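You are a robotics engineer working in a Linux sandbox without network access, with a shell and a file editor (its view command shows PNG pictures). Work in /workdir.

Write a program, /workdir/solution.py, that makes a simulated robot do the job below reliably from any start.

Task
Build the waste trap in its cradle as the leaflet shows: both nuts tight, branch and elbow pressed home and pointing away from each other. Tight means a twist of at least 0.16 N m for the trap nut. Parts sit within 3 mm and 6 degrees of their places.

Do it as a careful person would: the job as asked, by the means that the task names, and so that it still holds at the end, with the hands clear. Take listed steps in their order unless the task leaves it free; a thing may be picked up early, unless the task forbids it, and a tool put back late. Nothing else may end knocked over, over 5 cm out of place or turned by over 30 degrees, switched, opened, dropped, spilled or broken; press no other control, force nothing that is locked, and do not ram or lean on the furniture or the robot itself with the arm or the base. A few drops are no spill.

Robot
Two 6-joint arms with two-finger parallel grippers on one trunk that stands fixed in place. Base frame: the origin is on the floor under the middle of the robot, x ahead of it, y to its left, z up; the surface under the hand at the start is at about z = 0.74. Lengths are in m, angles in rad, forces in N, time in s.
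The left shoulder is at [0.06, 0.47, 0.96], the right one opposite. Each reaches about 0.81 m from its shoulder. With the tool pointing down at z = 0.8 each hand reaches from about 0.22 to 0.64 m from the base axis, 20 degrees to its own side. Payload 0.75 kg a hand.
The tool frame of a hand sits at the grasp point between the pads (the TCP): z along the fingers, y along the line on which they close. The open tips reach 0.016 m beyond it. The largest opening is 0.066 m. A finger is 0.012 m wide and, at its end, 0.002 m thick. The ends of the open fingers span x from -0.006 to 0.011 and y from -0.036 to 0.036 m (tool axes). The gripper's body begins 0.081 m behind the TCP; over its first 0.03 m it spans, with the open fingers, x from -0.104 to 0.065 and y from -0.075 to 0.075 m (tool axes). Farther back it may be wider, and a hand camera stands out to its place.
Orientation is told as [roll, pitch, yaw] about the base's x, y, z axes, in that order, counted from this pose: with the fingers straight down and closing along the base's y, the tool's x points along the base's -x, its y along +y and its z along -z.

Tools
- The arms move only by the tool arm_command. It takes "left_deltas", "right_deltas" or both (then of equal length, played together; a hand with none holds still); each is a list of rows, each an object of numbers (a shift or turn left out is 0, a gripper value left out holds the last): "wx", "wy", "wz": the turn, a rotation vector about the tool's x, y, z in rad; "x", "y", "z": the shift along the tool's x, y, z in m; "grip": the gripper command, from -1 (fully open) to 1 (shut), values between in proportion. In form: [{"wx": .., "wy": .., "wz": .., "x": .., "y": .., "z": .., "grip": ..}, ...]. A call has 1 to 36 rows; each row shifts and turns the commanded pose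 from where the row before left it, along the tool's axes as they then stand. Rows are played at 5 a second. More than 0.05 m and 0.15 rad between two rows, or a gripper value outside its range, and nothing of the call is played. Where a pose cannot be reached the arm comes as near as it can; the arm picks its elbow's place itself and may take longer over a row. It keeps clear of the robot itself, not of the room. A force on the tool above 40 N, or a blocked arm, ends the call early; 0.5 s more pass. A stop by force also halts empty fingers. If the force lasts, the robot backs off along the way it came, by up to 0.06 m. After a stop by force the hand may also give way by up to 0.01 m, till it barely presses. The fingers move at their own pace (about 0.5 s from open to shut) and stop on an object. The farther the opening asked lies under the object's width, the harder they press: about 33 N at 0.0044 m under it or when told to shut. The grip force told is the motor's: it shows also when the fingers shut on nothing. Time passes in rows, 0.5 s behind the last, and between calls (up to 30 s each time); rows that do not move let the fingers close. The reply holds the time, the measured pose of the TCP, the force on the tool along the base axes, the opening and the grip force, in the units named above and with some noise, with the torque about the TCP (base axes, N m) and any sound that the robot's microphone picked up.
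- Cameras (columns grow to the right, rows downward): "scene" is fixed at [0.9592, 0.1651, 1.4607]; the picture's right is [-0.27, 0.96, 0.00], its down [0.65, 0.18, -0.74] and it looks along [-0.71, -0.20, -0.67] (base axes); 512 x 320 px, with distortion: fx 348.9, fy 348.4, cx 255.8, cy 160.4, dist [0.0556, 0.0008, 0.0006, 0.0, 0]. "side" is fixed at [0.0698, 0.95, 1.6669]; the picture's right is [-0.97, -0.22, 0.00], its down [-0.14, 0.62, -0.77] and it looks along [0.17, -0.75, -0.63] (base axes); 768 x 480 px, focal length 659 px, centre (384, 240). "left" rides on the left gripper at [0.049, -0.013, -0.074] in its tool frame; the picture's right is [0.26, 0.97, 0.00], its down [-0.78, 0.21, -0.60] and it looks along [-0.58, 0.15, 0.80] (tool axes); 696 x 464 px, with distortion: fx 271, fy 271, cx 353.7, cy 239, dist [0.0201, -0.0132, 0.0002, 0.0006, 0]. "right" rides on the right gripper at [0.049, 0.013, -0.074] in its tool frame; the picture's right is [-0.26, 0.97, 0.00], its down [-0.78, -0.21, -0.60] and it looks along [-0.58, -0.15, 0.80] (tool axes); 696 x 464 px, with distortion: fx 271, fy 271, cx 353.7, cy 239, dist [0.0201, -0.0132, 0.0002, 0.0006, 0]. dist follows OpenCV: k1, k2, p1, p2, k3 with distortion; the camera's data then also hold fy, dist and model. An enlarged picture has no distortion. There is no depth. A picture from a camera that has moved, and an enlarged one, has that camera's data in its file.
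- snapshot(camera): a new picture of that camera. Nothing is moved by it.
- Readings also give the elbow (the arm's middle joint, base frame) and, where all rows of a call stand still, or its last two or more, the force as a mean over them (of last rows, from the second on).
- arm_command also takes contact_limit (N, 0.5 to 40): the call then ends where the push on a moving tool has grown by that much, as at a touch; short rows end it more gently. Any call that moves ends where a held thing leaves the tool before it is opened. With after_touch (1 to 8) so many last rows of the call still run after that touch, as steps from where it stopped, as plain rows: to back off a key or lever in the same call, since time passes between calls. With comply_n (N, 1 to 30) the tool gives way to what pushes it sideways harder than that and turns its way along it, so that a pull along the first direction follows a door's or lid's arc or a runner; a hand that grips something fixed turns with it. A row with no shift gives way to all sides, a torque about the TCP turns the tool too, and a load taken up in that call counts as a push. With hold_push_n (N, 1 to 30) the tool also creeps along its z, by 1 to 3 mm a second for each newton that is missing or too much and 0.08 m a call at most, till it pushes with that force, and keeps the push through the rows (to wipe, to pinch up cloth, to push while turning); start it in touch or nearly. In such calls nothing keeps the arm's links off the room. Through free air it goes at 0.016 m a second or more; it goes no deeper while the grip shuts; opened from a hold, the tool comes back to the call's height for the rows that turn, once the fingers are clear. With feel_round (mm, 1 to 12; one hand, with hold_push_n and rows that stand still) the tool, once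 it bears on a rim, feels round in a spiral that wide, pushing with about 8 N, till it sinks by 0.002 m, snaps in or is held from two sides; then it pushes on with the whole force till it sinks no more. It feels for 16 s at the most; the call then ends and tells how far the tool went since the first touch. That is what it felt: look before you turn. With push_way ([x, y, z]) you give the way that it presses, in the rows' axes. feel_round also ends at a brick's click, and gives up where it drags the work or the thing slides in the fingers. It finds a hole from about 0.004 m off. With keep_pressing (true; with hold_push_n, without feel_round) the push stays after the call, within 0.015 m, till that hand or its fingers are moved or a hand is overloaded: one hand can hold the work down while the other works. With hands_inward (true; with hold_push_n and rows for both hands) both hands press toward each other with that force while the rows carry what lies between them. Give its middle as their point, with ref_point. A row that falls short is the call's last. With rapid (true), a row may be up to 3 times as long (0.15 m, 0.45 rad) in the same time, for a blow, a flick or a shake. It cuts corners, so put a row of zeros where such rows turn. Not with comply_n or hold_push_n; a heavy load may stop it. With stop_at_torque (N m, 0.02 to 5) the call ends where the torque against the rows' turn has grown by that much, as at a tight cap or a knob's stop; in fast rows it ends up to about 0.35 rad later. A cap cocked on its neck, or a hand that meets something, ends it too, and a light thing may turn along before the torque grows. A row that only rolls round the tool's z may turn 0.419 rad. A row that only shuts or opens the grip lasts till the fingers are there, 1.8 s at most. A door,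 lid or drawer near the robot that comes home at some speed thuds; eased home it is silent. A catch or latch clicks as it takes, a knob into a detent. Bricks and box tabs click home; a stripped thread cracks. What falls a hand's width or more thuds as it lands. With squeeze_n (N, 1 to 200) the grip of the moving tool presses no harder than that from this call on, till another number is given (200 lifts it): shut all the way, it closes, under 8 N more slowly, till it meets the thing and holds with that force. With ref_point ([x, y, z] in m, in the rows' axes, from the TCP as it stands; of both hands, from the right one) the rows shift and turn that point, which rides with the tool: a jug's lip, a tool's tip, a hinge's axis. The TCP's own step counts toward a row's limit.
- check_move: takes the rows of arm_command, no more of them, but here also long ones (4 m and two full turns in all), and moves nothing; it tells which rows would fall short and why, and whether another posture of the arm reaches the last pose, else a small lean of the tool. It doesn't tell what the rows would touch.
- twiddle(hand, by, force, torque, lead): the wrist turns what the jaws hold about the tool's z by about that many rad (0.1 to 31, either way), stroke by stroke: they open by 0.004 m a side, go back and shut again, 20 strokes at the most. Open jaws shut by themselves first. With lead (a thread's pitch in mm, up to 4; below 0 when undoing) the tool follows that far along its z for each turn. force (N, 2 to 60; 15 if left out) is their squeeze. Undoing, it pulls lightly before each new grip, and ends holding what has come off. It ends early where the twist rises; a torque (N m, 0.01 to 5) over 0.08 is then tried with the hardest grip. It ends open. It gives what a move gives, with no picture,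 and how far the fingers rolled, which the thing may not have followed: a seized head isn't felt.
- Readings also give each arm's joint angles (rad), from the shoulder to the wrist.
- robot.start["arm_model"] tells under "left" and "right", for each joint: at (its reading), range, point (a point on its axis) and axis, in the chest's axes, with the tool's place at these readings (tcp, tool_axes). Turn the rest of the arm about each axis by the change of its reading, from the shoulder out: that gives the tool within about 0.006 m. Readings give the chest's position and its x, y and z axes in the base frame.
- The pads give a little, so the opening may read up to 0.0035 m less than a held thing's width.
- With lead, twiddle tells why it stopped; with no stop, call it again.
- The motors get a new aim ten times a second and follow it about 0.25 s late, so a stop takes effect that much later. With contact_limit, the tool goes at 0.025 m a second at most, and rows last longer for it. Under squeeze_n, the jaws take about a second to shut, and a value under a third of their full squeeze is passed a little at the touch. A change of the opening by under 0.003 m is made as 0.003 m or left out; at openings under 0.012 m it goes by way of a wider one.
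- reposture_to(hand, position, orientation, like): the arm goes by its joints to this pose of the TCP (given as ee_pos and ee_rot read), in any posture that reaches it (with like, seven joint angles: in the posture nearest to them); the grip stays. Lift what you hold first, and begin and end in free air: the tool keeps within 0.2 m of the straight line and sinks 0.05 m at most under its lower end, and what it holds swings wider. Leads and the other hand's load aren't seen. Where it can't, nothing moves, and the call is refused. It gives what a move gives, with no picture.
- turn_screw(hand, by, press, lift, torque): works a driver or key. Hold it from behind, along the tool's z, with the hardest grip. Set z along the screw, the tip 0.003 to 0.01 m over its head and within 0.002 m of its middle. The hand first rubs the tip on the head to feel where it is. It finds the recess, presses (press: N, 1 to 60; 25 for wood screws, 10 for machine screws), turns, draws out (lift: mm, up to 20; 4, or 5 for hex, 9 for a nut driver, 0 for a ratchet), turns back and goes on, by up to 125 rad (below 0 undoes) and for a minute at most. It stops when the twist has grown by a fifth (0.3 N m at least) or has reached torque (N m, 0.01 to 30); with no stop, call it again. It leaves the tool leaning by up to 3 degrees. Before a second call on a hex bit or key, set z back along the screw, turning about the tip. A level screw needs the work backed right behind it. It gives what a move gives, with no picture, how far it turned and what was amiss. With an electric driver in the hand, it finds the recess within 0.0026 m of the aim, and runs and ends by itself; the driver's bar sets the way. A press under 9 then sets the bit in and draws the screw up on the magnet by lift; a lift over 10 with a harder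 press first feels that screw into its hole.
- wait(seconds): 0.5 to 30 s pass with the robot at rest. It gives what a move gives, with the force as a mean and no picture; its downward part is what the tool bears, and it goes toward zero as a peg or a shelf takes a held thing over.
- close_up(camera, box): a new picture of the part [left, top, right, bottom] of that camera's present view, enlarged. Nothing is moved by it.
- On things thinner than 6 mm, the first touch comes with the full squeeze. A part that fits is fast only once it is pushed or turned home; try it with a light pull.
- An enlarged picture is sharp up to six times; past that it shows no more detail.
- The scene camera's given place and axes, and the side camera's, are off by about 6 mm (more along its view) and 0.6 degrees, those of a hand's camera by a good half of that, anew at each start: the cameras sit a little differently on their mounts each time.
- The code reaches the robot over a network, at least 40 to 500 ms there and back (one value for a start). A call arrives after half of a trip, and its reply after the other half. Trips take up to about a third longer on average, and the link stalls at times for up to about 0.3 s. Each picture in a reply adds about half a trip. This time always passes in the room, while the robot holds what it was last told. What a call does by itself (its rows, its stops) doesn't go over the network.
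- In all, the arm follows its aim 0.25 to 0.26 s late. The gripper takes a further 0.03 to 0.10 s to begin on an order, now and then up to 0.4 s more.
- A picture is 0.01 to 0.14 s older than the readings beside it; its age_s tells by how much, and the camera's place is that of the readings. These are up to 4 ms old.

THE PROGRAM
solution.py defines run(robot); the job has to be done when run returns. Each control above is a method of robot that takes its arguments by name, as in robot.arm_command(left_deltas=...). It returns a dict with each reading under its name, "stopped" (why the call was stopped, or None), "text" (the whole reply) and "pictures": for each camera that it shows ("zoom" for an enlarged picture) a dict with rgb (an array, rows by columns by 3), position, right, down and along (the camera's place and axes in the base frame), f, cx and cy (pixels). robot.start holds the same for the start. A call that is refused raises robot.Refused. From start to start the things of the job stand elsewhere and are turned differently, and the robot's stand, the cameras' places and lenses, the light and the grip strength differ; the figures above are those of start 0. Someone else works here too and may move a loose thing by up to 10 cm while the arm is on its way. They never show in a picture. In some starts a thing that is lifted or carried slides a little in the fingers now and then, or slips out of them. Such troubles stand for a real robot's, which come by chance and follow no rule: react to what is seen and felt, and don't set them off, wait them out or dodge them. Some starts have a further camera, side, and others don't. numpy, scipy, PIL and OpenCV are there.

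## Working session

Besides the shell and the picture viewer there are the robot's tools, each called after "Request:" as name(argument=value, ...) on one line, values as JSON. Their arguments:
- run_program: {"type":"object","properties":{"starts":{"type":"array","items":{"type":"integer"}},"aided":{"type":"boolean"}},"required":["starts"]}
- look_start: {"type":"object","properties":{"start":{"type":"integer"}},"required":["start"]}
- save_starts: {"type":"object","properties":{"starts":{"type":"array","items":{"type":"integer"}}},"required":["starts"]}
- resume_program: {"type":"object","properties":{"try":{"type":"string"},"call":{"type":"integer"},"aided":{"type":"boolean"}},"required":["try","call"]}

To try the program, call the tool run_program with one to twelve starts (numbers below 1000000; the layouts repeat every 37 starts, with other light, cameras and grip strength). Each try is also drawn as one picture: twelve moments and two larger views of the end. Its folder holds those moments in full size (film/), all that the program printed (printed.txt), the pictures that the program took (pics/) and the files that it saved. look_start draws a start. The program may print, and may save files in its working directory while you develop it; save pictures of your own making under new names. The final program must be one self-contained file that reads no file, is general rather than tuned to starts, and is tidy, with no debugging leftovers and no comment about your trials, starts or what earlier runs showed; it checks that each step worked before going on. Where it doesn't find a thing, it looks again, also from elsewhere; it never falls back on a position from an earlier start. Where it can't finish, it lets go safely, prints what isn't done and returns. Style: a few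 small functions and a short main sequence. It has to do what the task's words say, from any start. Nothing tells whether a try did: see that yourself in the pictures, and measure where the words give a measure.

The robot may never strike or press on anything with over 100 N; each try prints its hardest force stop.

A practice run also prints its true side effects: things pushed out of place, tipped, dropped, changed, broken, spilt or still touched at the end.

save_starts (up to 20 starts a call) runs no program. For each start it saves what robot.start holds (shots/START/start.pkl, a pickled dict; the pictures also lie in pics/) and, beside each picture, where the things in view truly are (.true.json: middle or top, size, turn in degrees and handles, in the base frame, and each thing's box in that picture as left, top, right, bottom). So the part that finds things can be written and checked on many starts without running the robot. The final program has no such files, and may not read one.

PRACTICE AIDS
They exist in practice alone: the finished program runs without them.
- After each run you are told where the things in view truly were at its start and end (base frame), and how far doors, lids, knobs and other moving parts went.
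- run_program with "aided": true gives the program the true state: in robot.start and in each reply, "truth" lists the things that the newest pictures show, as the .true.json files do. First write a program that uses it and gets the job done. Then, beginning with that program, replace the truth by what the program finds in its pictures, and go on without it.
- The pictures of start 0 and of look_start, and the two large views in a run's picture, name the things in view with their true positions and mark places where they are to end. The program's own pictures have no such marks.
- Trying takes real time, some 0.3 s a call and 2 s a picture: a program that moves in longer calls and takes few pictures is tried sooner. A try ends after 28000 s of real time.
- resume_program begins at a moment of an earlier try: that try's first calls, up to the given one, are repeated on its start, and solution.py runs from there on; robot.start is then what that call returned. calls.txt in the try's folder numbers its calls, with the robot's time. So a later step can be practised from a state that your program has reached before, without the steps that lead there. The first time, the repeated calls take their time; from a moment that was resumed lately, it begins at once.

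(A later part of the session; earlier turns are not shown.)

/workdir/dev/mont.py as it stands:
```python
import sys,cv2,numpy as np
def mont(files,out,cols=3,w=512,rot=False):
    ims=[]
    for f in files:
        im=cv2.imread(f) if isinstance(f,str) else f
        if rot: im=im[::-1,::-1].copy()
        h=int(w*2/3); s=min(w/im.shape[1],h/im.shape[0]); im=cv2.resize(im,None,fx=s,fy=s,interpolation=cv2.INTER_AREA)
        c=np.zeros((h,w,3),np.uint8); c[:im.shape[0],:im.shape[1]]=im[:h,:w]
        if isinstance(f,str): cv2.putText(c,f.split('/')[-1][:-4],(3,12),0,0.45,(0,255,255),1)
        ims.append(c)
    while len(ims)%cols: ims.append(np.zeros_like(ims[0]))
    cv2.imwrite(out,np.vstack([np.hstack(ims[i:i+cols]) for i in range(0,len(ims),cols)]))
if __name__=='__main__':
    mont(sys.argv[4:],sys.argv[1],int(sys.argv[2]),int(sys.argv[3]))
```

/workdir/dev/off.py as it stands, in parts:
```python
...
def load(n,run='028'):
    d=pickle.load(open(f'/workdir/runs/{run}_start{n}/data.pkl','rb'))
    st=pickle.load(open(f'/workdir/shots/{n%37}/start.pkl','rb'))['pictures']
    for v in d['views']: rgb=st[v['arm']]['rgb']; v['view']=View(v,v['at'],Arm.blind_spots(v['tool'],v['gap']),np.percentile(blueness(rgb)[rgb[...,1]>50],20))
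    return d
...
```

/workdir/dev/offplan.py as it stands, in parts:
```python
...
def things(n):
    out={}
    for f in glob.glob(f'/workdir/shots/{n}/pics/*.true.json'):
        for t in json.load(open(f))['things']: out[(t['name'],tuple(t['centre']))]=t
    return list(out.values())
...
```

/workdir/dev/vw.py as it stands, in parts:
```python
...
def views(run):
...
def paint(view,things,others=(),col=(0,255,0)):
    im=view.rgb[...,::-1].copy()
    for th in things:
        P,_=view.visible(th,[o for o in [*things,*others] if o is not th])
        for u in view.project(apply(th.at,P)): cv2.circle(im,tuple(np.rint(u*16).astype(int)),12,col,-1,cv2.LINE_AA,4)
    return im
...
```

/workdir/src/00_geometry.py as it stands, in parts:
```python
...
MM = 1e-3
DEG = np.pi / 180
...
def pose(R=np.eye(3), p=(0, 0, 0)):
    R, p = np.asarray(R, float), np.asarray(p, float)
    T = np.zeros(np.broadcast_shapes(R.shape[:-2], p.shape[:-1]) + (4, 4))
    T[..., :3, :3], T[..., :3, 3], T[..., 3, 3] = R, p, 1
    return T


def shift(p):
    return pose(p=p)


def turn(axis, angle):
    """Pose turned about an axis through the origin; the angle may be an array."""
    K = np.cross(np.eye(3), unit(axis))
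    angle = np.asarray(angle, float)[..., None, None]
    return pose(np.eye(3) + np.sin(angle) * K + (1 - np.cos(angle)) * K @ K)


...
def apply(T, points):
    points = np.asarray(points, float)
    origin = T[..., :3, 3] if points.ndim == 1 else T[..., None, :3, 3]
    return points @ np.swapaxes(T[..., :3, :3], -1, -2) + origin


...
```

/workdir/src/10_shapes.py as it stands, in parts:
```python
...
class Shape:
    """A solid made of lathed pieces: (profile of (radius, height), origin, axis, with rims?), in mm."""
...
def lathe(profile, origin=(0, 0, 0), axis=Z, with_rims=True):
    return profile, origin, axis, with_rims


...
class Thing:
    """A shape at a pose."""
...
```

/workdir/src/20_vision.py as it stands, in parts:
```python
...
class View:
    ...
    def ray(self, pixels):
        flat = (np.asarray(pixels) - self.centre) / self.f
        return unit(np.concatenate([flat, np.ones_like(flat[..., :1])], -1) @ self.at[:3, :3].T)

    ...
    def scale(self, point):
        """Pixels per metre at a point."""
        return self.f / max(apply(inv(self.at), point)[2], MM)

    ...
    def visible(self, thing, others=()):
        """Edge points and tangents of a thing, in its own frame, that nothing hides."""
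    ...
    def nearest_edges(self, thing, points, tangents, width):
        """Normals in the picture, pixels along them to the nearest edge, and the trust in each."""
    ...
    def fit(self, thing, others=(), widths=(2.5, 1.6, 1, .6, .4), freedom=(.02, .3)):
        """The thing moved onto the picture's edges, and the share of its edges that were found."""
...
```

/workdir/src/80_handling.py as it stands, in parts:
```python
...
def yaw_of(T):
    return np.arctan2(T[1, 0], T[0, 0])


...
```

View /tmp/m.png

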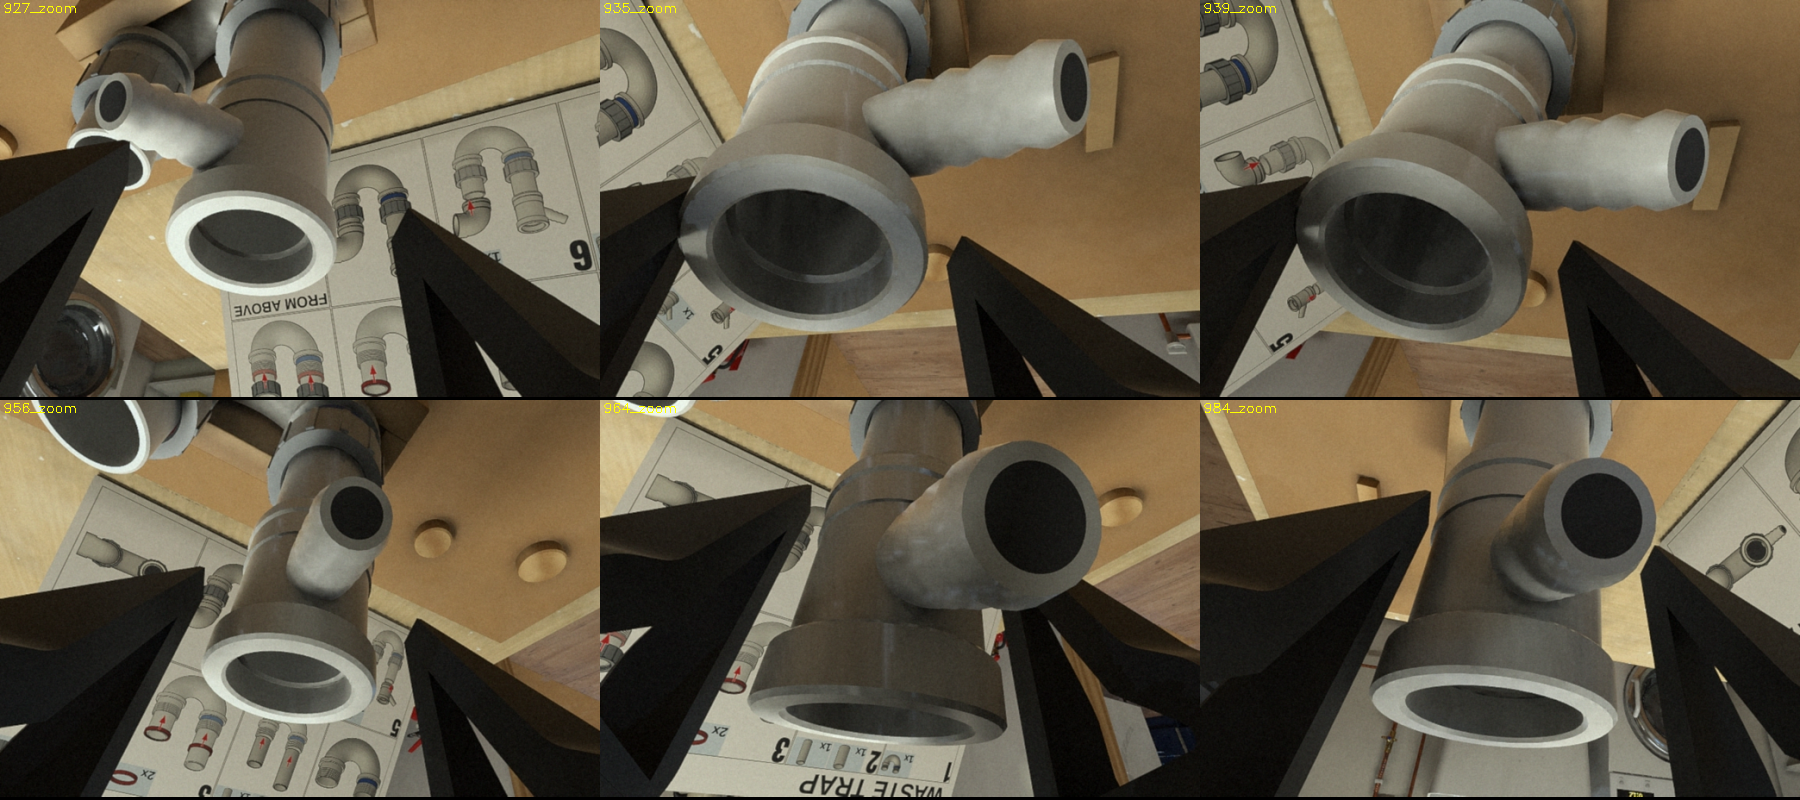

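```bash
cd /workdir; cat > dev/br1.py <<'EOF'
from vw import *
V=views('031_start10')
def mk(p):
    a=p['ang']*DEG
    L=p['L']; 
    barbs=[]
    for i in range(int(p['nb']))[::-1]:
        s=L-p['tipl']-i*p['step']
        barbs+=[(p['rv'],s-p['back']),(p['rb'],s)]
    body=[(21.3,0),(p['rs'],0),(p['rs'],p['h0']-.8),(p['rr'],p['h0']),(p['rr'],p['h1']),(p['rs'],p['h1']+.8),(p['rs'],p['h2']),(p['rm'],p['h2']),(p['rm'],p['h3']),(p['rc'],p['h3']),(p['rc'],p['H']-p['ch']),(p['rc']-p['ch'],p['H']),(p['ri']+p['ci'],p['H']),(p['ri'],p['H']-p['ci']),(p['ri'],22),(21.3,22)]
    sp=[(0,20),(p['r0'],20)]+barbs+[(p['rt'],L),(p['rh'],L),(p['rh'],L-2),(0,L-2)]
    return Shape(lathe(body),lathe(sp,(0,0,p['z']),(np.cos(a),0,np.sin(a))))
P=dict(ang=30,L=63,nb=3,tipl=4,step=8,back=5,rv=8,rb=9,r0=8.5,rt=7.3,rh=5.2,z=24,rs=24.1,rr=25.15,h0=3,h1=8,h2=20.1,rm=23.1,h3=53.25,rc=26,H=64,ch=1.2,ri=18,ci=1.5)
if __name__=='__main__':
    S=mk(P); out=[]; Ts={}
    for n,yaw in ((870,192),(878,192),(882,192),(888,192),(898,192),(902,192),(906,192),(925,90),(909,90)):
        v,(t,),_=V(n)
        best=max([v.fit(Thing(S,t.at@turn(Z,a*DEG))) for a in range(0,360,6)],key=lambda r:r[1])
        print(n,best[1],best[0].at[:3,3]*1e3,best[0].at[:2,2]/DEG,yaw_of(best[0].at)/DEG); Ts[n]=best[0].at
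        out.append(paint(v,[best[0]]))
    pickle.dump(Ts,open('/tmp/brT.pkl','wb')); mont(out,'/tmp/m.png',3,640)
EOF
cd dev; time python3 br1.py
```

```text
870 0.5617240204685078 [501.33  91.57 920.94] [-1.27  0.71] -134.92793912877525
878 0.5595299486584355 [496.43  92.89 923.83] [-6.9   3.02] -162.56704866161508
882 0.5955749788183708 [497.6   91.84 921.83] [-1.23  0.71] 150.93261443856196
888 0.5825651026819574 [497.19  91.94 922.28] [-0.31  0.41] -159.27709992995344
898 0.6108999432047711 [497.11  92.95 922.34] [-0.26  0.12] -71.96624191661232
902 0.6538285068018458 [497.59  93.38 921.56] [0.06 0.17] -166.1058120873898
906 0.6475718132452145 [497.59  93.39 921.75] [-0.07  0.1 ] -168.13912150511283
925 0.6724930354334366 [499.74  93.28 920.23] [-0.41 -0.12] 89.83432851651554
909 0.5585772975183949 [498.77  94.48 921.47] [-0.51 -0.3 ] 85.3300291481072
real	0m24.896s
user	0m24.850s
sys	0m0.140s
```

View /tmp/m.png

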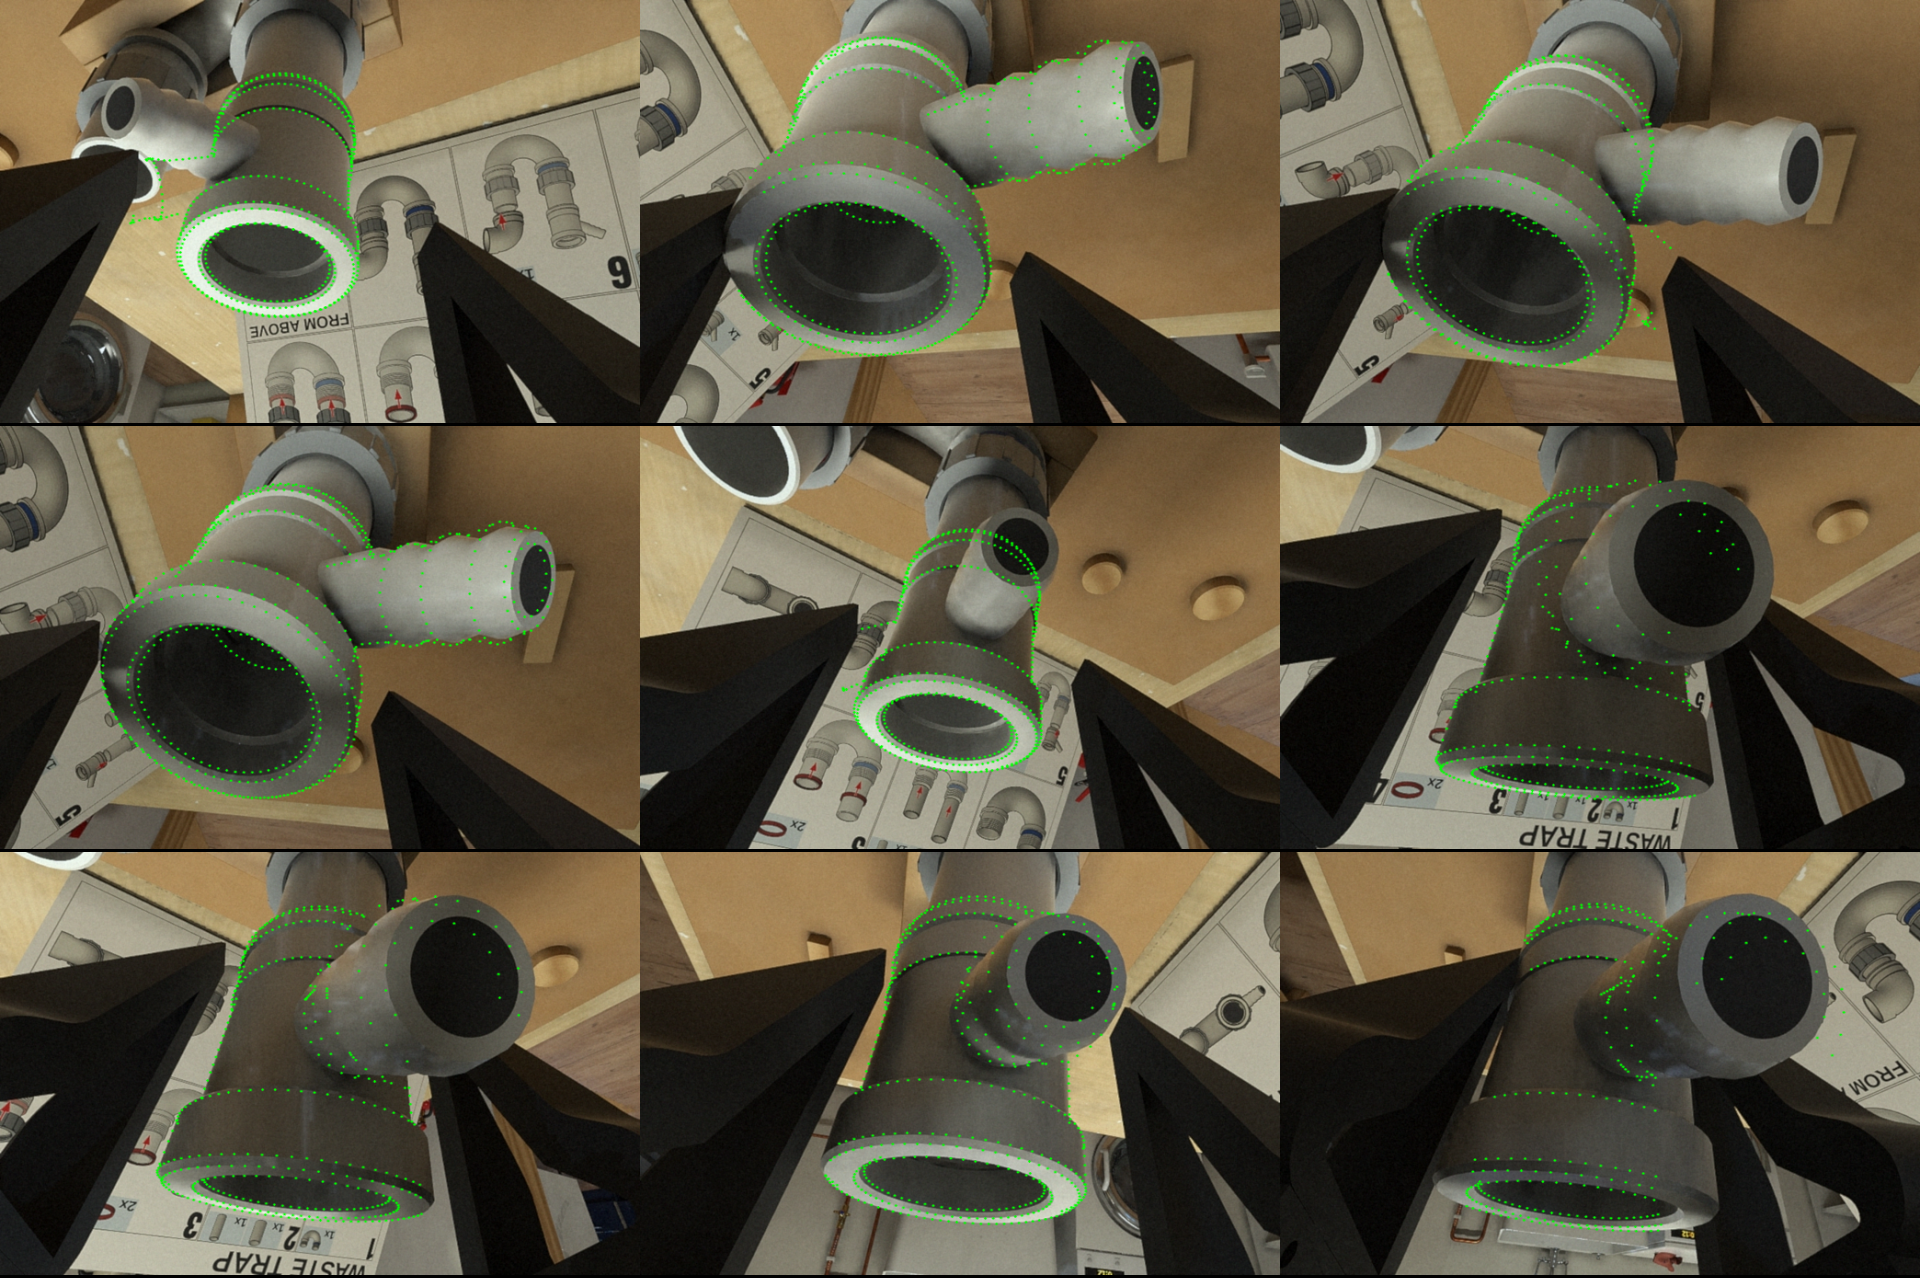

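```bash
cd /workdir/dev; cat > br2.py <<'EOF'
from br1 import *
Ts=pickle.load(open('/tmp/brT.pkl','rb'))
seeds={870:(121,103),878:(1143-640,92),882:(1802-1280,170),888:(535,580-426),898:(1020-640,548-426),902:(1693-1280,562-426),906:(464,976-852),925:(1068-640,975-852),909:(1758-1280,976-852)}
B=Shape(mk(P).pieces[0])
data={}
for n,s in seeds.items():
    v,_,_=V(n); k=v.rgb.shape[1]/640; s=(int(s[0]*k),int(s[1]*k))
    g=cv2.GaussianBlur(v.rgb.astype(np.float32).mean(2),(0,0),1.2); c0=g[s[1],s[0]]
    thr=c0+ (0.45*c0+6)
    lab=cv2.connectedComponents(np.uint8(g<thr))[1]; m=np.uint8(lab==lab[s[1],s[0]])
    c=max(cv2.findContours(m,cv2.RETR_EXTERNAL,cv2.CHAIN_APPROX_NONE)[0],key=len)[:,0]
    T0=pose(np.eye(3),Ts[n][:3,3] if n!=878 else Ts[882][:3,3])
    t,sc=v.fit(Thing(B,T0),freedom=(.005,.02))
    print(n,m.sum(),cv2.fitEllipse(c),sc,t.at[:3,3]*1e3,t.at[:2,2]/DEG)
    if m.sum()<15000: data[n]=(v,t.at,c[::4].astype(float))
def res(x):
    rho,z,ang,r=x[:4]; out=[]
    for n,(v,T,c) in data.items():
        yaw=x[4] if n<890 else x[5] if n<908 else x[6] if n==909 else x[7]
        F=T@turn(Z,yaw-yaw_of(T))@shift([rho*MM,0,z*MM])@turn(Y,np.pi/2-ang*DEG)
        o=apply(inv(F),v.eye); d=v.ray(c)@F[:3,:3]; p=o-d*(o[2]/d[:,2])[:,None]
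        out.append((norm(p[:,:2],axis=1)/MM-r)*np.abs(d[:,2])**.5)
    return np.concatenate(out)
f=least_squares(res,[54,55,30,5,192*DEG,192*DEG,90*DEG,90*DEG],loss='soft_l1',f_scale=.5)
print(f.x[:4],f.x[4:]/DEG,np.sqrt(np.mean(f.fun**2)))
pickle.dump({n:T@turn(Z,(f.x[4] if n<890 else f.x[5] if n<908 else f.x[6] if n==909 else f.x[7])-yaw_of(T)) for n,(v,T,c) in data.items()},open('/tmp/brT2.pkl','wb'))
EOF
python3 br2.py
```

```text
870 1050 ((130.74607849121094, 117.16209411621094), (27.29840850830078, 46.515995025634766), 15.169921875) 0.5878084269065563 [501.25  91.52 920.91] [-1.18  0.74]
878 1787 ((549.0474243164062, 100.55299377441406), (28.026073455810547, 77.47827911376953), 177.00338745117188) 0.29118059542716745 [496.93  92.93 920.55] [0.23 0.34]
882 1814 ((567.9633178710938, 184.9013671875), (30.727434158325195, 71.94007873535156), 7.265718936920166) 0.5999505198084114 [497.56  91.87 921.83] [-1.19  0.68]
888 1930 ((581.7158813476562, 167.1979522705078), (31.694244384765625, 74.3387451171875), 4.309837818145752) 0.5924916314382559 [497.22  91.93 922.26] [-0.27  0.43]
898 2806 ((413.7233581542969, 130.57591247558594), (56.12643051147461, 61.77321243286133), 138.18121337890625) 0.6365989886664032 [496.88  92.93 922.38] [-0.14  0.13]
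902 13419 ((450.2809753417969, 150.26515197753906), (123.90139770507812, 136.14877319335938), 156.72047424316406) 0.5940578785180507 [497.34  93.41 921.61] [0.01 0.13]
906 11690 ((504.07183837890625, 135.4270477294922), (111.60006713867188, 131.41464233398438), 159.8369598388672) 0.5935713983484848 [497.42  93.42 921.76] [0.   0.08]
925 7090 ((465.41973876953125, 134.08229064941406), (90.17565155029297, 98.19773864746094), 154.92483520507812) 0.6450709514911701 [499.77  93.35 920.24] [-0.44 -0.15]
909 12181 ((518.4761352539062, 135.57420349121094), (113.65769958496094, 134.478759765625), 158.32565307617188) 0.4933384038677647 [498.07  93.3  921.35] [-0.16  0.05]
[56.27 56.25 58.67  4.73] [195.66 190.87  87.76  88.86] 1.6969439669039914
```

```bash
cd /workdir/dev; cat >> br2.py <<'EOF'
data.pop(878); ns=list(data)
def res(x):
    rho,z,ang,r=x[:4]; out=[]
    for i,(n,(v,T,c)) in enumerate(data.items()):
        e=x[4+4*i:8+4*i]
        F=shift(e[1:]*MM)@T@turn(Z,e[0]-yaw_of(T))@shift([rho*MM,0,z*MM])@turn(Y,np.pi/2-ang*DEG)
        o=apply(inv(F),v.eye); d=v.ray(c)@F[:3,:3]; p=o-d*(o[2]/d[:,2])[:,None]
        out+=[(norm(p[:,:2],axis=1)/MM-r)*np.abs(d[:,2])**.5*10/np.sqrt(len(c)),e[1:]*.5]
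    return np.concatenate(out)
x0=np.r_[56,56,30,5,np.concatenate([[(192 if n<908 else 90)*DEG,0,0,0] for n in ns])]
f=least_squares(res,x0,loss='soft_l1',f_scale=.5)
print(f.x[:4],np.sqrt(np.mean(f.fun**2))); print(f.x[4:].reshape(-1,4)*[1/DEG,1,1,1])
pickle.dump({n:T@turn(Z,f.x[4+4*i]-yaw_of(T)) for i,(n,(v,T,c)) in enumerate(data.items())},open('/tmp/brT2.pkl','wb'))
EOF
python3 br2.py | tail -9
```

```text
[55.73 55.36 29.3   4.76] 0.07192300257980447
[[189.14  -0.18   0.25  -0.23]
 [198.48   0.51  -0.28  -0.52]
 [199.62   0.47  -0.32  -0.4 ]
 [190.37   0.31   0.03  -0.04]
 [190.43   0.12  -0.14   0.09]
 [190.55   0.06  -0.15   0.12]
 [ 88.68  -0.01   0.12   0.34]
 [ 88.07   0.14   1.3    0.71]]
```

```bash
cd /workdir/dev; cat > br3.py <<'EOF'
from br1 import *
Ts=pickle.load(open('/tmp/brT2.pkl','rb'))
P.update(L=64.3,z=23.2,rh=4.8,rt=7.3)
VS={n:V(n)[0] for n in Ts}
def refit(S):
    for n in Ts:
        t,s=VS[n].fit(Thing(S,Ts[n]),widths=(1,.6,.4)); Ts[n]=t.at; print(n,'%.2f'%s,'%.1f'%(yaw_of(t.at)/DEG),end=' | ')
    print()
def merit(p,w):
    S=mk(p); tot=0
    for n,v in VS.items():
        t=Thing(S,Ts[n]); a,b=v.visible(t); tot+=(v.nearest_edges(t,a,b,max(w*MM*v.scale(t.middle),1.2))[2]-.3).sum()
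    return tot
refit(mk(P))
for w,steps in ((.8,(1,.5)),(.4,(.5,.25)),(.3,(.25,))):
    best=merit(P,w)
    for st in steps:
        for k in 'rt rh rb rv r0 tipl step back rc ch ri ci H h3 rm rs rr h0 h1 h2'.split():
            for sg in (1,-1):
                moved=False
                while True:
                    q=dict(P); q[k]+=sg*st
                    if k in('ch','ci') and q[k]<.2: break
                    m=merit(q,w)
                    if m>best+.5: best,P,moved=m,q,True
                    else: break
                if moved: break
    print(w,best,P); refit(mk(P))
S=mk(P); mont([paint(VS[n],[Thing(S,Ts[n])]) for n in (870,882,888,898,906,925)],'/tmp/m.png',3,640); pickle.dump((P,Ts),open('/tmp/brP.pkl','wb'))
EOF
time python3 br3.py
```

```text
870 0.60 -171.1 | 882 0.61 -160.5 | 888 0.60 -159.6 | 898 0.64 -169.6 | 902 0.67 -169.4 | 906 0.64 -169.8 | 925 0.68 88.3 | 909 0.52 88.1 | 
0.8 2008.8183626545267 {'ang': 30, 'L': 64.3, 'nb': 3, 'tipl': 4.5, 'step': 8, 'back': 5, 'rv': 8, 'rb': 9, 'r0': 12.0, 'rt': 6.8, 'rh': 4.8, 'z': 23.2, 'rs': 24.1, 'rr': 25.15, 'h0': 7.5, 'h1': 8, 'h2': 19.6, 'rm': 23.1, 'h3': 52.75, 'rc': 26, 'H': 64, 'ch': 1.2, 'ri': 18.5, 'ci': 1.0}
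870 0.65 -171.3 | 882 0.68 -160.7 | 888 0.68 -159.7 | 898 0.73 -169.5 | 902 0.74 -169.4 | 906 0.72 -169.4 | 925 0.77 88.6 | 909 0.67 89.1 | 
0.4 1683.3668961419532 {'ang': 30, 'L': 64.3, 'nb': 3, 'tipl': 5.0, 'step': 7.75, 'back': 2.5, 'rv': 8, 'rb': 9, 'r0': 11.5, 'rt': 6.8, 'rh': 5.05, 'z': 23.2, 'rs': 24.1, 'rr': 25.15, 'h0': 7.75, 'h1': 8, 'h2': 19.6, 'rm': 22.85, 'h3': 52.75, 'rc': 26, 'H': 64, 'ch': 0.95, 'ri': 18.75, 'ci': 1.0}
870 0.66 -171.3 | 882 0.73 -160.8 | 888 0.73 -159.8 | 898 0.77 -169.6 | 902 0.77 -169.5 | 906 0.78 -169.6 | 925 0.81 88.5 | 909 0.68 89.3 | 
0.3 1546.8747292192334 {'ang': 30, 'L': 64.3, 'nb': 3, 'tipl': 5.0, 'step': 7.75, 'back': 2.5, 'rv': 8, 'rb': 9, 'r0': 11.5, 'rt': 6.8, 'rh': 5.05, 'z': 23.2, 'rs': 24.1, 'rr': 25.15, 'h0': 7.75, 'h1': 8, 'h2': 19.85, 'rm': 22.85, 'h3': 52.75, 'rc': 26, 'H': 64, 'ch': 0.95, 'ri': 18.75, 'ci': 1.0}
870 0.67 -171.3 | 882 0.73 -160.8 | 888 0.73 -159.8 | 898 0.77 -169.6 | 902 0.77 -169.5 | 906 0.78 -169.5 | 925 0.81 88.5 | 909 0.68 89.3 | 
real	0m20.264s
user	0m20.380s
sys	0m0.084s
```

View /tmp/m.png

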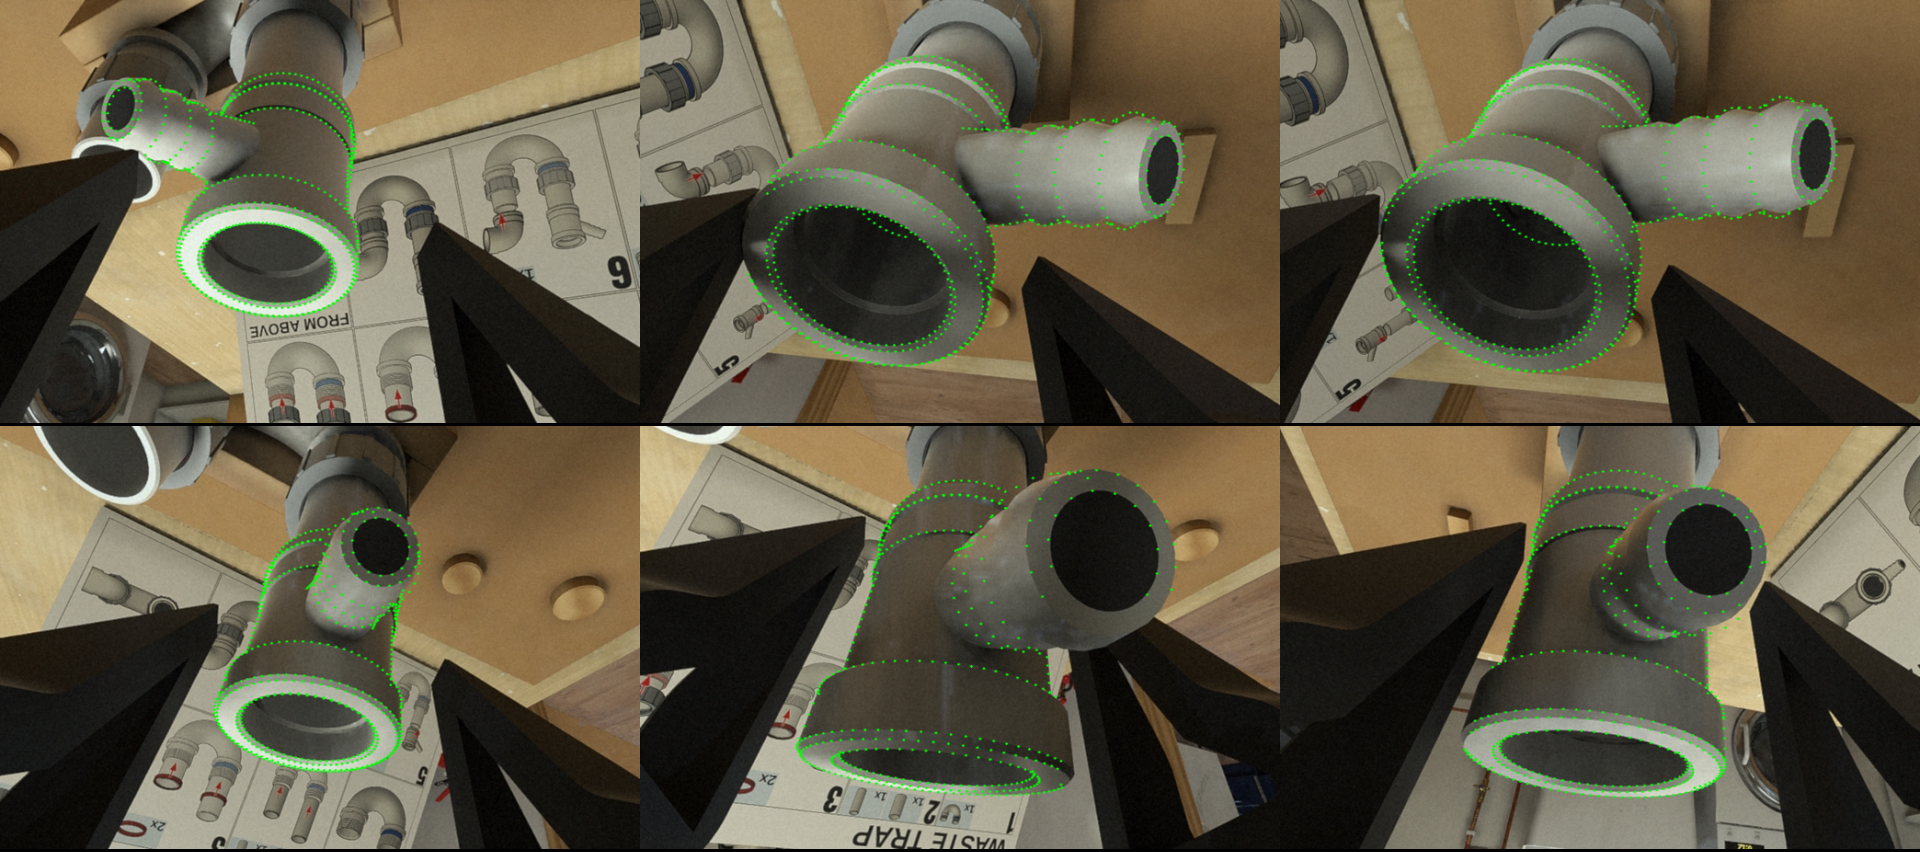

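```bash
cd /workdir/runs/031_start10; python3 ../../dev/mont.py /tmp/m.png 4 480 v929_relook.jpg v930_wide.jpg v931_ident.jpg v934_relook.jpg v937_relook.jpg v943_relook.jpg v946_relook.jpg v957_relook.jpg v963_relook.jpg v967_relook.jpg v973_relook.jpg v977_relook.jpg; cat printed.txt | tail -30 | cut -c1-300; grep -n "elbow" log.txt | head -20 | cut -c1-220
```

```text
trouble short it is nowhere to be seen
trouble short it does not find its seat
trouble nut it does not find its seat
trouble elbow it is no longer where it was
trouble elbow it is no longer where it was
trouble elbow it is no longer where it was
trouble elbow it is no longer where it was
trouble elbow it is no longer where it was
trouble elbow it is no longer where it was
trouble elbow it is no longer where it was
trouble elbow it is no longer where it was
45:identify False [ 0.24 -0.06  0.78] [('elbow', np.float64(0.37)), ('short', np.float64(0.16)), ('branch', np.float64(0.14)), ('branch', np.float64(0.14))]
46:identify True [ 0.24 -0.06  0.78] [('elbow', np.float64(0.48)), ('elbow', np.float64(0.48)), ('elbow', np.float64(0.47)), ('branch', np.float64(0.45))]
1186:plan elbow right cost 0.5 pitch 15 lean 39 [35.  0. 46.] 1
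1187:relook elbow False 0.30 [-33.98   3.03 -14.6 ] [210.08 -58.52 787.35]
1190:identify False [ 0.2  -0.09  0.78] [('elbow', np.float64(0.24)), ('elbow', np.float64(0.24))]
1191:identify True [ 0.2  -0.09  0.78] [('elbow', np.float64(0.57)), ('elbow', np.float64(0.48)), ('elbow', np.float64(0.39)), ('elbow', np.float64(0.36))]
1193:plan elbow right cost 1.3 pitch 30 lean 37 [ 0.  0. 12.] -1
1194:relook elbow True 0.63 [ 13.87 -31.21  15.81] [ 217.32 -118.59  807.46]
1196:plan elbow right cost 0.8 pitch 15 lean 6 [35.  0. 46.] 1
1197:plan elbow right cost 0.8 pitch 15 lean 6 [35.  0. 46.] 1
1198:relook elbow False 0.27 [-22.33 -15.2    0.42] [ 194.99 -133.78  807.88]
1200:TROUBLE elbow it is no longer where it was
1201:plan elbow right cost 0.8 pitch 15 lean 6 [35.  0. 46.] 1
1202:relook elbow True 0.52 [-1.71 -1.57 -0.55] [ 215.6  -120.16  806.91]
1204:plan elbow right cost 1.0 pitch 15 lean 7 [35.  0. 46.] 1
1205:plan elbow right cost 1.0 pitch 15 lean 7 [35.  0. 46.] 1
1206:relook elbow False 0.29 [ 11.2   23.86 -13.85] [226.8  -96.3  793.06]
1208:TROUBLE elbow it is no longer where it was
1209:plan elbow right cost 1.0 pitch 15 lean 7 [35.  0. 46.] 1
1210:relook elbow True 0.51 [-0.15 -0.01  4.24] [ 215.45 -120.17  811.14]
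```

View /tmp/m.png

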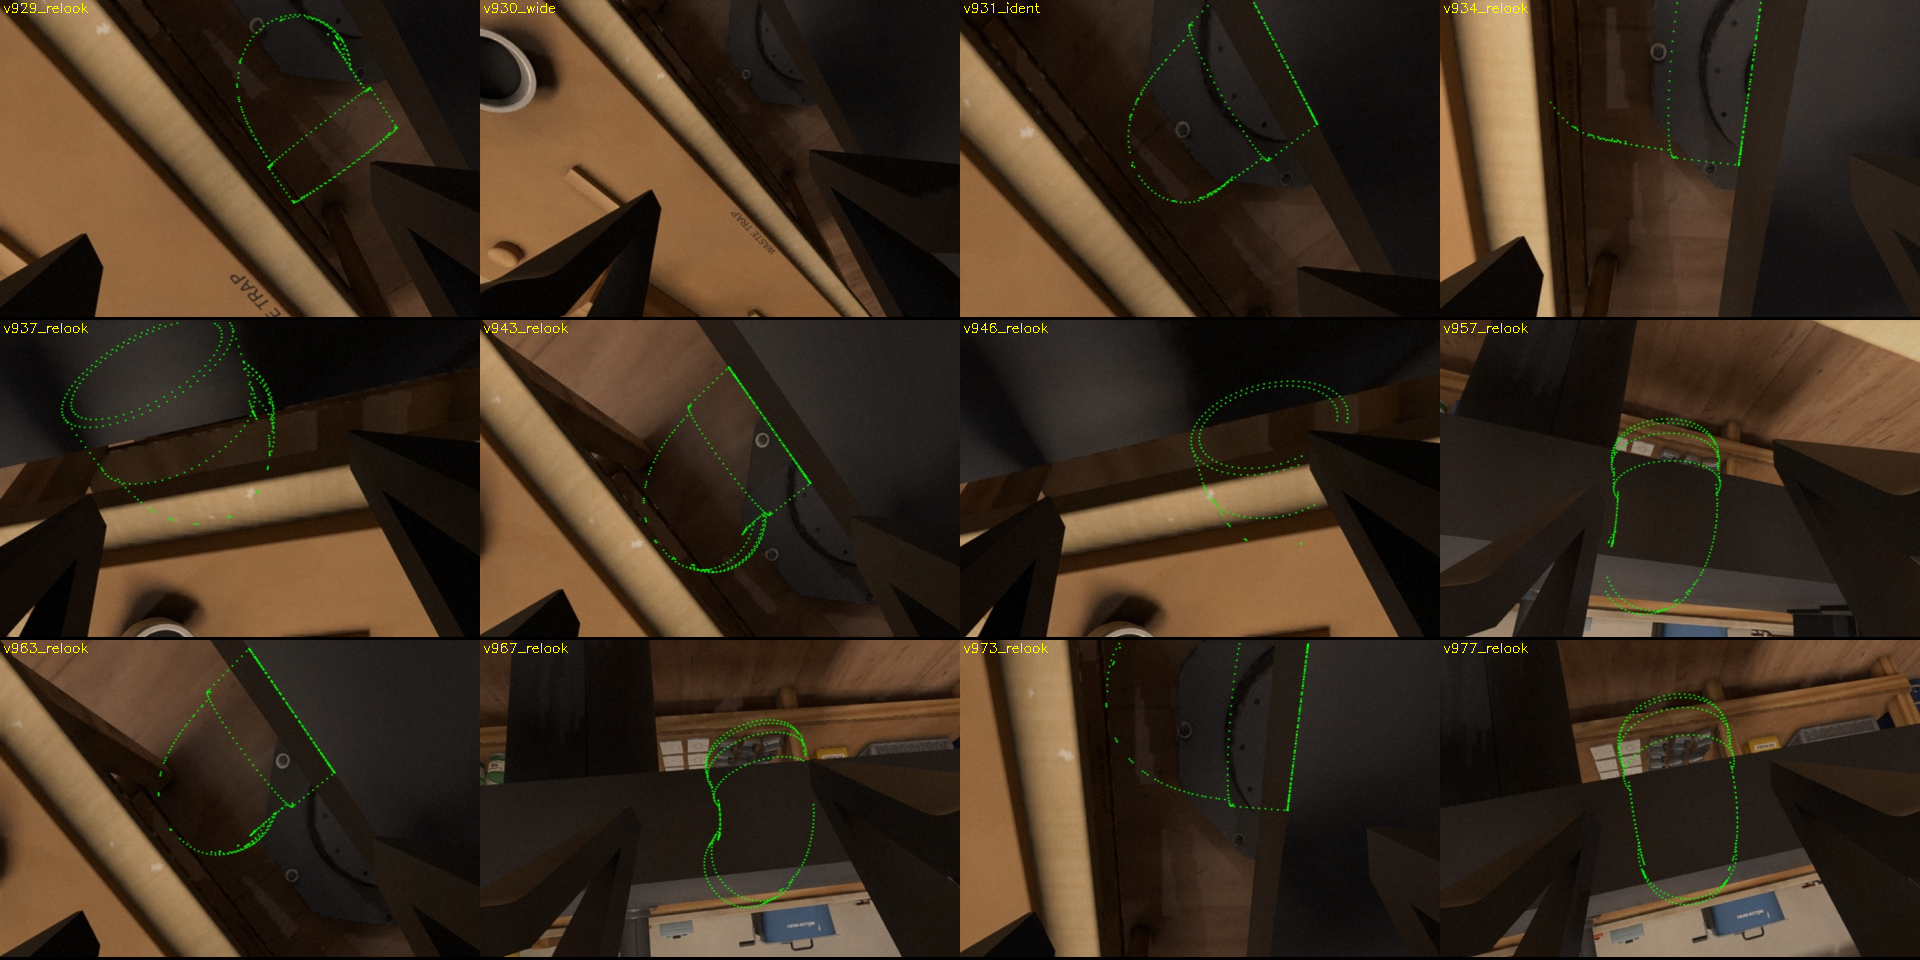

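```bash
cd /workdir; python3 - <<'EOF'
import json,glob,numpy as np
np.set_printoptions(precision=3,suppress=True,linewidth=200)
print(open('shots/0/pics/000_scene.true.json').read()[:1500] if glob.glob('shots/0/pics/000_scene.true.json') else glob.glob('shots/0/*/*'))
EOF
cat dev/offplan.py | head -40; cat dev/off.py
```

```text
{"time_s": 0.0, "things": [{"name": "long pipe", "centre": [0.421, 0.192, 0.81], "size": [0.04, 0.04, 0.105], "yaw": -56.0, "tilt": 0, "foot_top_z": [0.758, 0.863], "box": [322, 196, 346, 238]}, {"name": "sealing washer", "centre": [0.29, 0.15, 0.771], "size": [0.048, 0.048, 0.007], "yaw": -90.0, "tilt": 0, "foot_top_z": [0.768, 0.775], "box": [311, 179, 330, 193]}, {"name": "short pipe", "centre": [0.231, -0.214, 0.794], "size": [0.04, 0.04, 0.072], "yaw": 109.0, "tilt": 0, "foot_top_z": [0.758, 0.83], "box": [194, 129, 210, 156]}, {"name": "sealing washer", "centre": [0.29, -0.15, 0.771], "size": [0.048, 0.048, 0.007], "yaw": -90.0, "tilt": 0, "foot_top_z": [0.768, 0.775], "box": [207, 160, 224, 172]}, {"name": "trap nut", "centre": [0.261, 0.258, 0.769], "size": [0.056, 0.056, 0.023], "yaw": 30.0, "tilt": 0, "foot_top_z": [0.758, 0.781], "box": [351, 176, 375, 197]}, {"name": "appliance branch", "centre": [0.224, 0.03, 0.777], "size": [0.085, 0.052, 0.064], "yaw": 43.0, "tilt": 88, "foot_top_z": [0.738, 0.817], "box": [268, 151, 299, 174]}, {"name": "trap nut", "centre": [0.488, -0.234, 0.769], "size": [0.056, 0.056, 0.023], "yaw": -174.0, "tilt": 0, "foot_top_z": [0.758, 0.781], "box": [143, 201, 168, 224]}, {"name": "outlet elbow", "centre": [0.327, -0.232, 0.782], "size": [0.068, 0.048, 0.07], "yaw": 158.0, "tilt": 133, "foot_top_z": [0.728, 0.835], "box": [166, 153, 199, 176]}, {"name": "trap bend", "centre": [0.4, 0.0, 0.811], "size": [0.144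, 0.054, 0.104], "yaw": -90
import os,sys,json,glob,pickle,time
sys.path.insert(0,'/workdir/dev')
for f in sorted(glob.glob('/workdir/src/*.py')): exec(compile(open(f).read(),f,'exec'))
np.set_printoptions(precision=1,suppress=True,linewidth=200)
OUT=[]
def log(*a): OUT.append(' '.join(map(str,a)))
NAMES={LONG_PIPE:'long',SHORT_PIPE:'short',WASHER:'washer',NUT:'nut',BRANCH:'branch',ELBOW:'elbow',BEND:'bend'}
SH={'long pipe':LONG_PIPE,'short pipe':SHORT_PIPE,'sealing washer':WASHER,'trap nut':NUT}
def things(n):
    out={}
    for f in glob.glob(f'/workdir/shots/{n}/pics/*.true.json'):
        for t in json.load(open(f))['things']: out[(t['name'],tuple(t['centre']))]=t
    return list(out.values())
class R: pass
def bench_of(n):
    r=R(); r.start=pickle.load(open(f'/workdir/shots/{n}/start.pkl','rb')); b=Bench(r); ts=things(n)
    B=[t for t in ts if t['name']=='trap bend'][0]; b.bend.at=shift([*B['centre'][:2],RIM])
    for t in ts:
        if t['name'] in SH:
            sh=SH[t['name']]; b.loose.append(Thing(sh,shift(np.subtract(t['centre'],sh.middle))))
        elif t['name'] in('appliance branch','outlet elbow'):
            sh=BRANCH if 'branch' in t['name'] else ELBOW
            ups=UPS[sh] if sh is BRANCH else UPS[sh][:2] if t['tilt']>110 else UPS[sh][2:]
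            R_=turn(Z,rng.uniform(0,6.3))@swing(unit(ups[rng.integers(len(ups))]),Z); T=R_@shift(-sh.middle)
            z=(.74 if t['centre'][2]<.765 else BOARD)-apply(T,sh.skin)[:,2].min()
            b.loose.append(Thing(sh,shift([*t['centre'][:2],z])@T))
    return b,ts
rng=np.random.default_rng(int(os.environ.get('SEED',0)))
UPS={BRANCH:[(-.29,.955,.03),(-.29,-.955,.03)],ELBOW:[(.685,.253,-.683),(.685,-.253,-.683),(.19,.96,-.19),(.19,-.96,-.19)]}
if __name__=='__main__':
  for n in map(int,sys.argv[1:]):
    t0=time.time(); b,ts=bench_of(n); line=[]
    def tr(sh,seat):
        c=sorted([t for t in b.loose if t.shape is sh],key=lambda t:norm(t.middle-apply(seat.base.at,seat.mouth))-bool(plan(b,t,seat)))
        yaw=np.eye(4)
        if c:
            th=c[0]; s=''
            for k in range(3):
                g=plan(b,th,seat)
                if g:
import sys,glob,pickle,time
sys.path.insert(0,'/workdir/dev')
for f in sorted(glob.glob('/workdir/src/*.py')): exec(compile(open(f).read(),f,'exec'))
from mont import mont
np.set_printoptions(precision=2,suppress=True,linewidth=200)
def log(*a): pass
def load(n,run='028'):
    d=pickle.load(open(f'/workdir/runs/{run}_start{n}/data.pkl','rb'))
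    st=pickle.load(open(f'/workdir/shots/{n%37}/start.pkl','rb'))['pictures']
    for v in d['views']: rgb=st[v['arm']]['rgb']; v['view']=View(v,v['at'],Arm.blind_spots(v['tool'],v['gap']),np.percentile(blueness(rgb)[rgb[...,1]>50],20))
    return d
def drawn(view,things,text=''):
    im=view.rgb[...,::-1].copy()
    for th in things:
        P,_=view.visible(th,[o for o in things if o is not th])
        for u in view.project(apply(th.at,P)): cv2.circle(im,tuple(np.rint(u*16).astype(int)),14,(0,255,0),-1,cv2.LINE_AA,4)
    for c in cv2.findContours(view.free,cv2.RETR_LIST,cv2.CHAIN_APPROX_SIMPLE)[0]: cv2.polylines(im,[c],True,(255,0,0))
    cv2.putText(im,text,(5,30),0,1,(0,255,255),2)
    return im
```

```bash
cd /workdir/dev; python3 - <<'EOF'
from offplan import *
import collections
D=collections.defaultdict(list)
for n in range(37):
    ts=things(n); B=[t for t in ts if t['name']=='trap bend'][0]
    for t in ts:
        D[t['name']].append([*(np.subtract(t['centre'],[*B['centre'][:2],0])*1e3),t['yaw'],t['tilt'],*np.multiply(t['size'],1e3),n])
for k,v in D.items():
    v=np.array(v); print(k,len(v),'\n  min',v.min(0)[:-1],'\n  max',v.max(0)[:-1])
allp=np.array([r for k,v in D.items() if k in('long pipe','short pipe','trap nut','appliance branch','outlet elbow') for r in v])
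print(allp[np.argsort(allp[:,0])[:6]][:,[0,1,2,-1]]); print(allp[np.argsort(-allp[:,0])[:6]][:,[0,1,2,-1]]); print(allp[np.argsort(-abs(allp[:,1]))[:10]][:,[0,1,2,-1]])
print([ (n,[t['centre'][:2] for t in things(n) if t['name']=='trap bend'][0]) for n in range(37)])
EOF
```

```text
long pipe 37 
  min [-195. -113.  810. -158.    0.   40.   40.  105.] 
  max [109. 348. 810. 172.   0.  40.  40. 105.]
sealing washer 74 
  min [-110. -150.  771.  -90.    0.   48.   48.    7.] 
  max [-110.  150.  771.  -90.    0.   48.   48.    7.]
short pipe 37 
  min [-197. -338.  794. -176.    0.   40.   40.   72.] 
  max [117. 114. 794. 179.   0.  40.  40.  72.]
trap nut 74 
  min [-192. -365.  763. -177.    0.   56.   56.   23.] 
  max [114. 365. 769. 179.  30.  56.  56.  23.]
appliance branch 37 
  min [-176.  -45.  763. -176.   66.   85.   52.   64.] 
  max [152. 380. 782. 176. 113.  85.  52.  64.]
outlet elbow 37 
  min [-181. -397.  762. -173.   99.   68.   48.   70.] 
  max [198.  47. 782. 177. 133.  68.  48.  70.]
trap bend 37 
  min [  0.   0. 811. -90.   0. 144.  54. 104.] 
  max [  0.   0. 811. -90.   0. 144.  54. 104.]
waste trap board 37 
  min [-40.   0. 782. -90.   0. 700. 340.  85.] 
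  max [-40.   0. 782. -90.   0. 700. 340.  85.]
leaflet 19 
  min [ 257.  -85.  873. -100.    0.  420.  193.  265.] 
  max [295. 105. 873. -81.   0. 420. 193. 265.]
[[-197. -197.  794.   36.]
 [-195.  201.  810.   12.]
 [-194. -201.  794.    6.]
 [-192.  162.  769.   10.]
 [-192.   14.  769.   31.]
 [-191.  -74.  794.   19.]]
[[ 198. -328.  762.    2.]
 [ 166. -272.  762.   35.]
 [ 152.  303.  768.    9.]
 [ 133.  302.  772.   24.]
 [ 124. -180.  782.   19.]
 [ 119.   -7.  782.   11.]]
[[  25. -397.  762.   26.]
 [  74. -390.  762.    3.]
 [-181. -389.  762.   34.]
 [ -90. -387.  762.   36.]
 [  73.  380.  763.   34.]
 [ -71. -377.  762.    6.]
 [  69.  373.  770.    6.]
 [ -65.  367.  770.   12.]
 [-136. -366.  775.   28.]
 [  66. -365.  763.   16.]]
[(0, [0.4, 0.0]), (1, [0.4, 0.0]), (2, [0.4, -0.15]), (3, [0.55, -0.05]), (4, [0.4, 0.05]), (5, [0.45, 0.1]), (6, [0.45, -0.1]), (7, [0.4, -0.05]), (8, [0.45, 0.05]), (9, [0.45, 0.1]), (10, [0.5, 0.05]), (11, [0.4, 0.1]), (12, [0.45, 0.1]), (13, [0.45, 0.0]), (14, [0.4, 0.05]), (15, [0.5, -0.05]), (16, [0.45, 0.0]), (17, [0.4, 0.05]), (18, [0.4, 0.15]), (19, [0.4, 0.0]), (20, [0.4, 0.0]), (21, [0.4, 0.05]), (22, [0.4, -0.05]), (23, [0.55, -0.1]), (24, [0.4, 0.0]), (25, [0.55, 0.05]), (26, [0.4, 0.05]), (27, [0.45, 0.1]), (28, [0.5, -0.05]), (29, [0.4, -0.05]), (30, [0.4, 0.05]), (31, [0.45, 0.1]), (32, [0.4, -0.05]), (33, [0.5, -0.05]), (34, [0.4, 0.15]), (35, [0.4, 0.0]), (36, [0.45, -0.1])]
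```

```bash
cd /workdir; python3 dev/mont.py /tmp/m.png 4 480 $(for n in 1 2 3 4 7 10 15 23 25 30 32 36; do ls shots/$n/pics/000_side.png 2>/dev/null || ls shots/$n/pics/000_scene.png; done)
```

```text
(no output)
```

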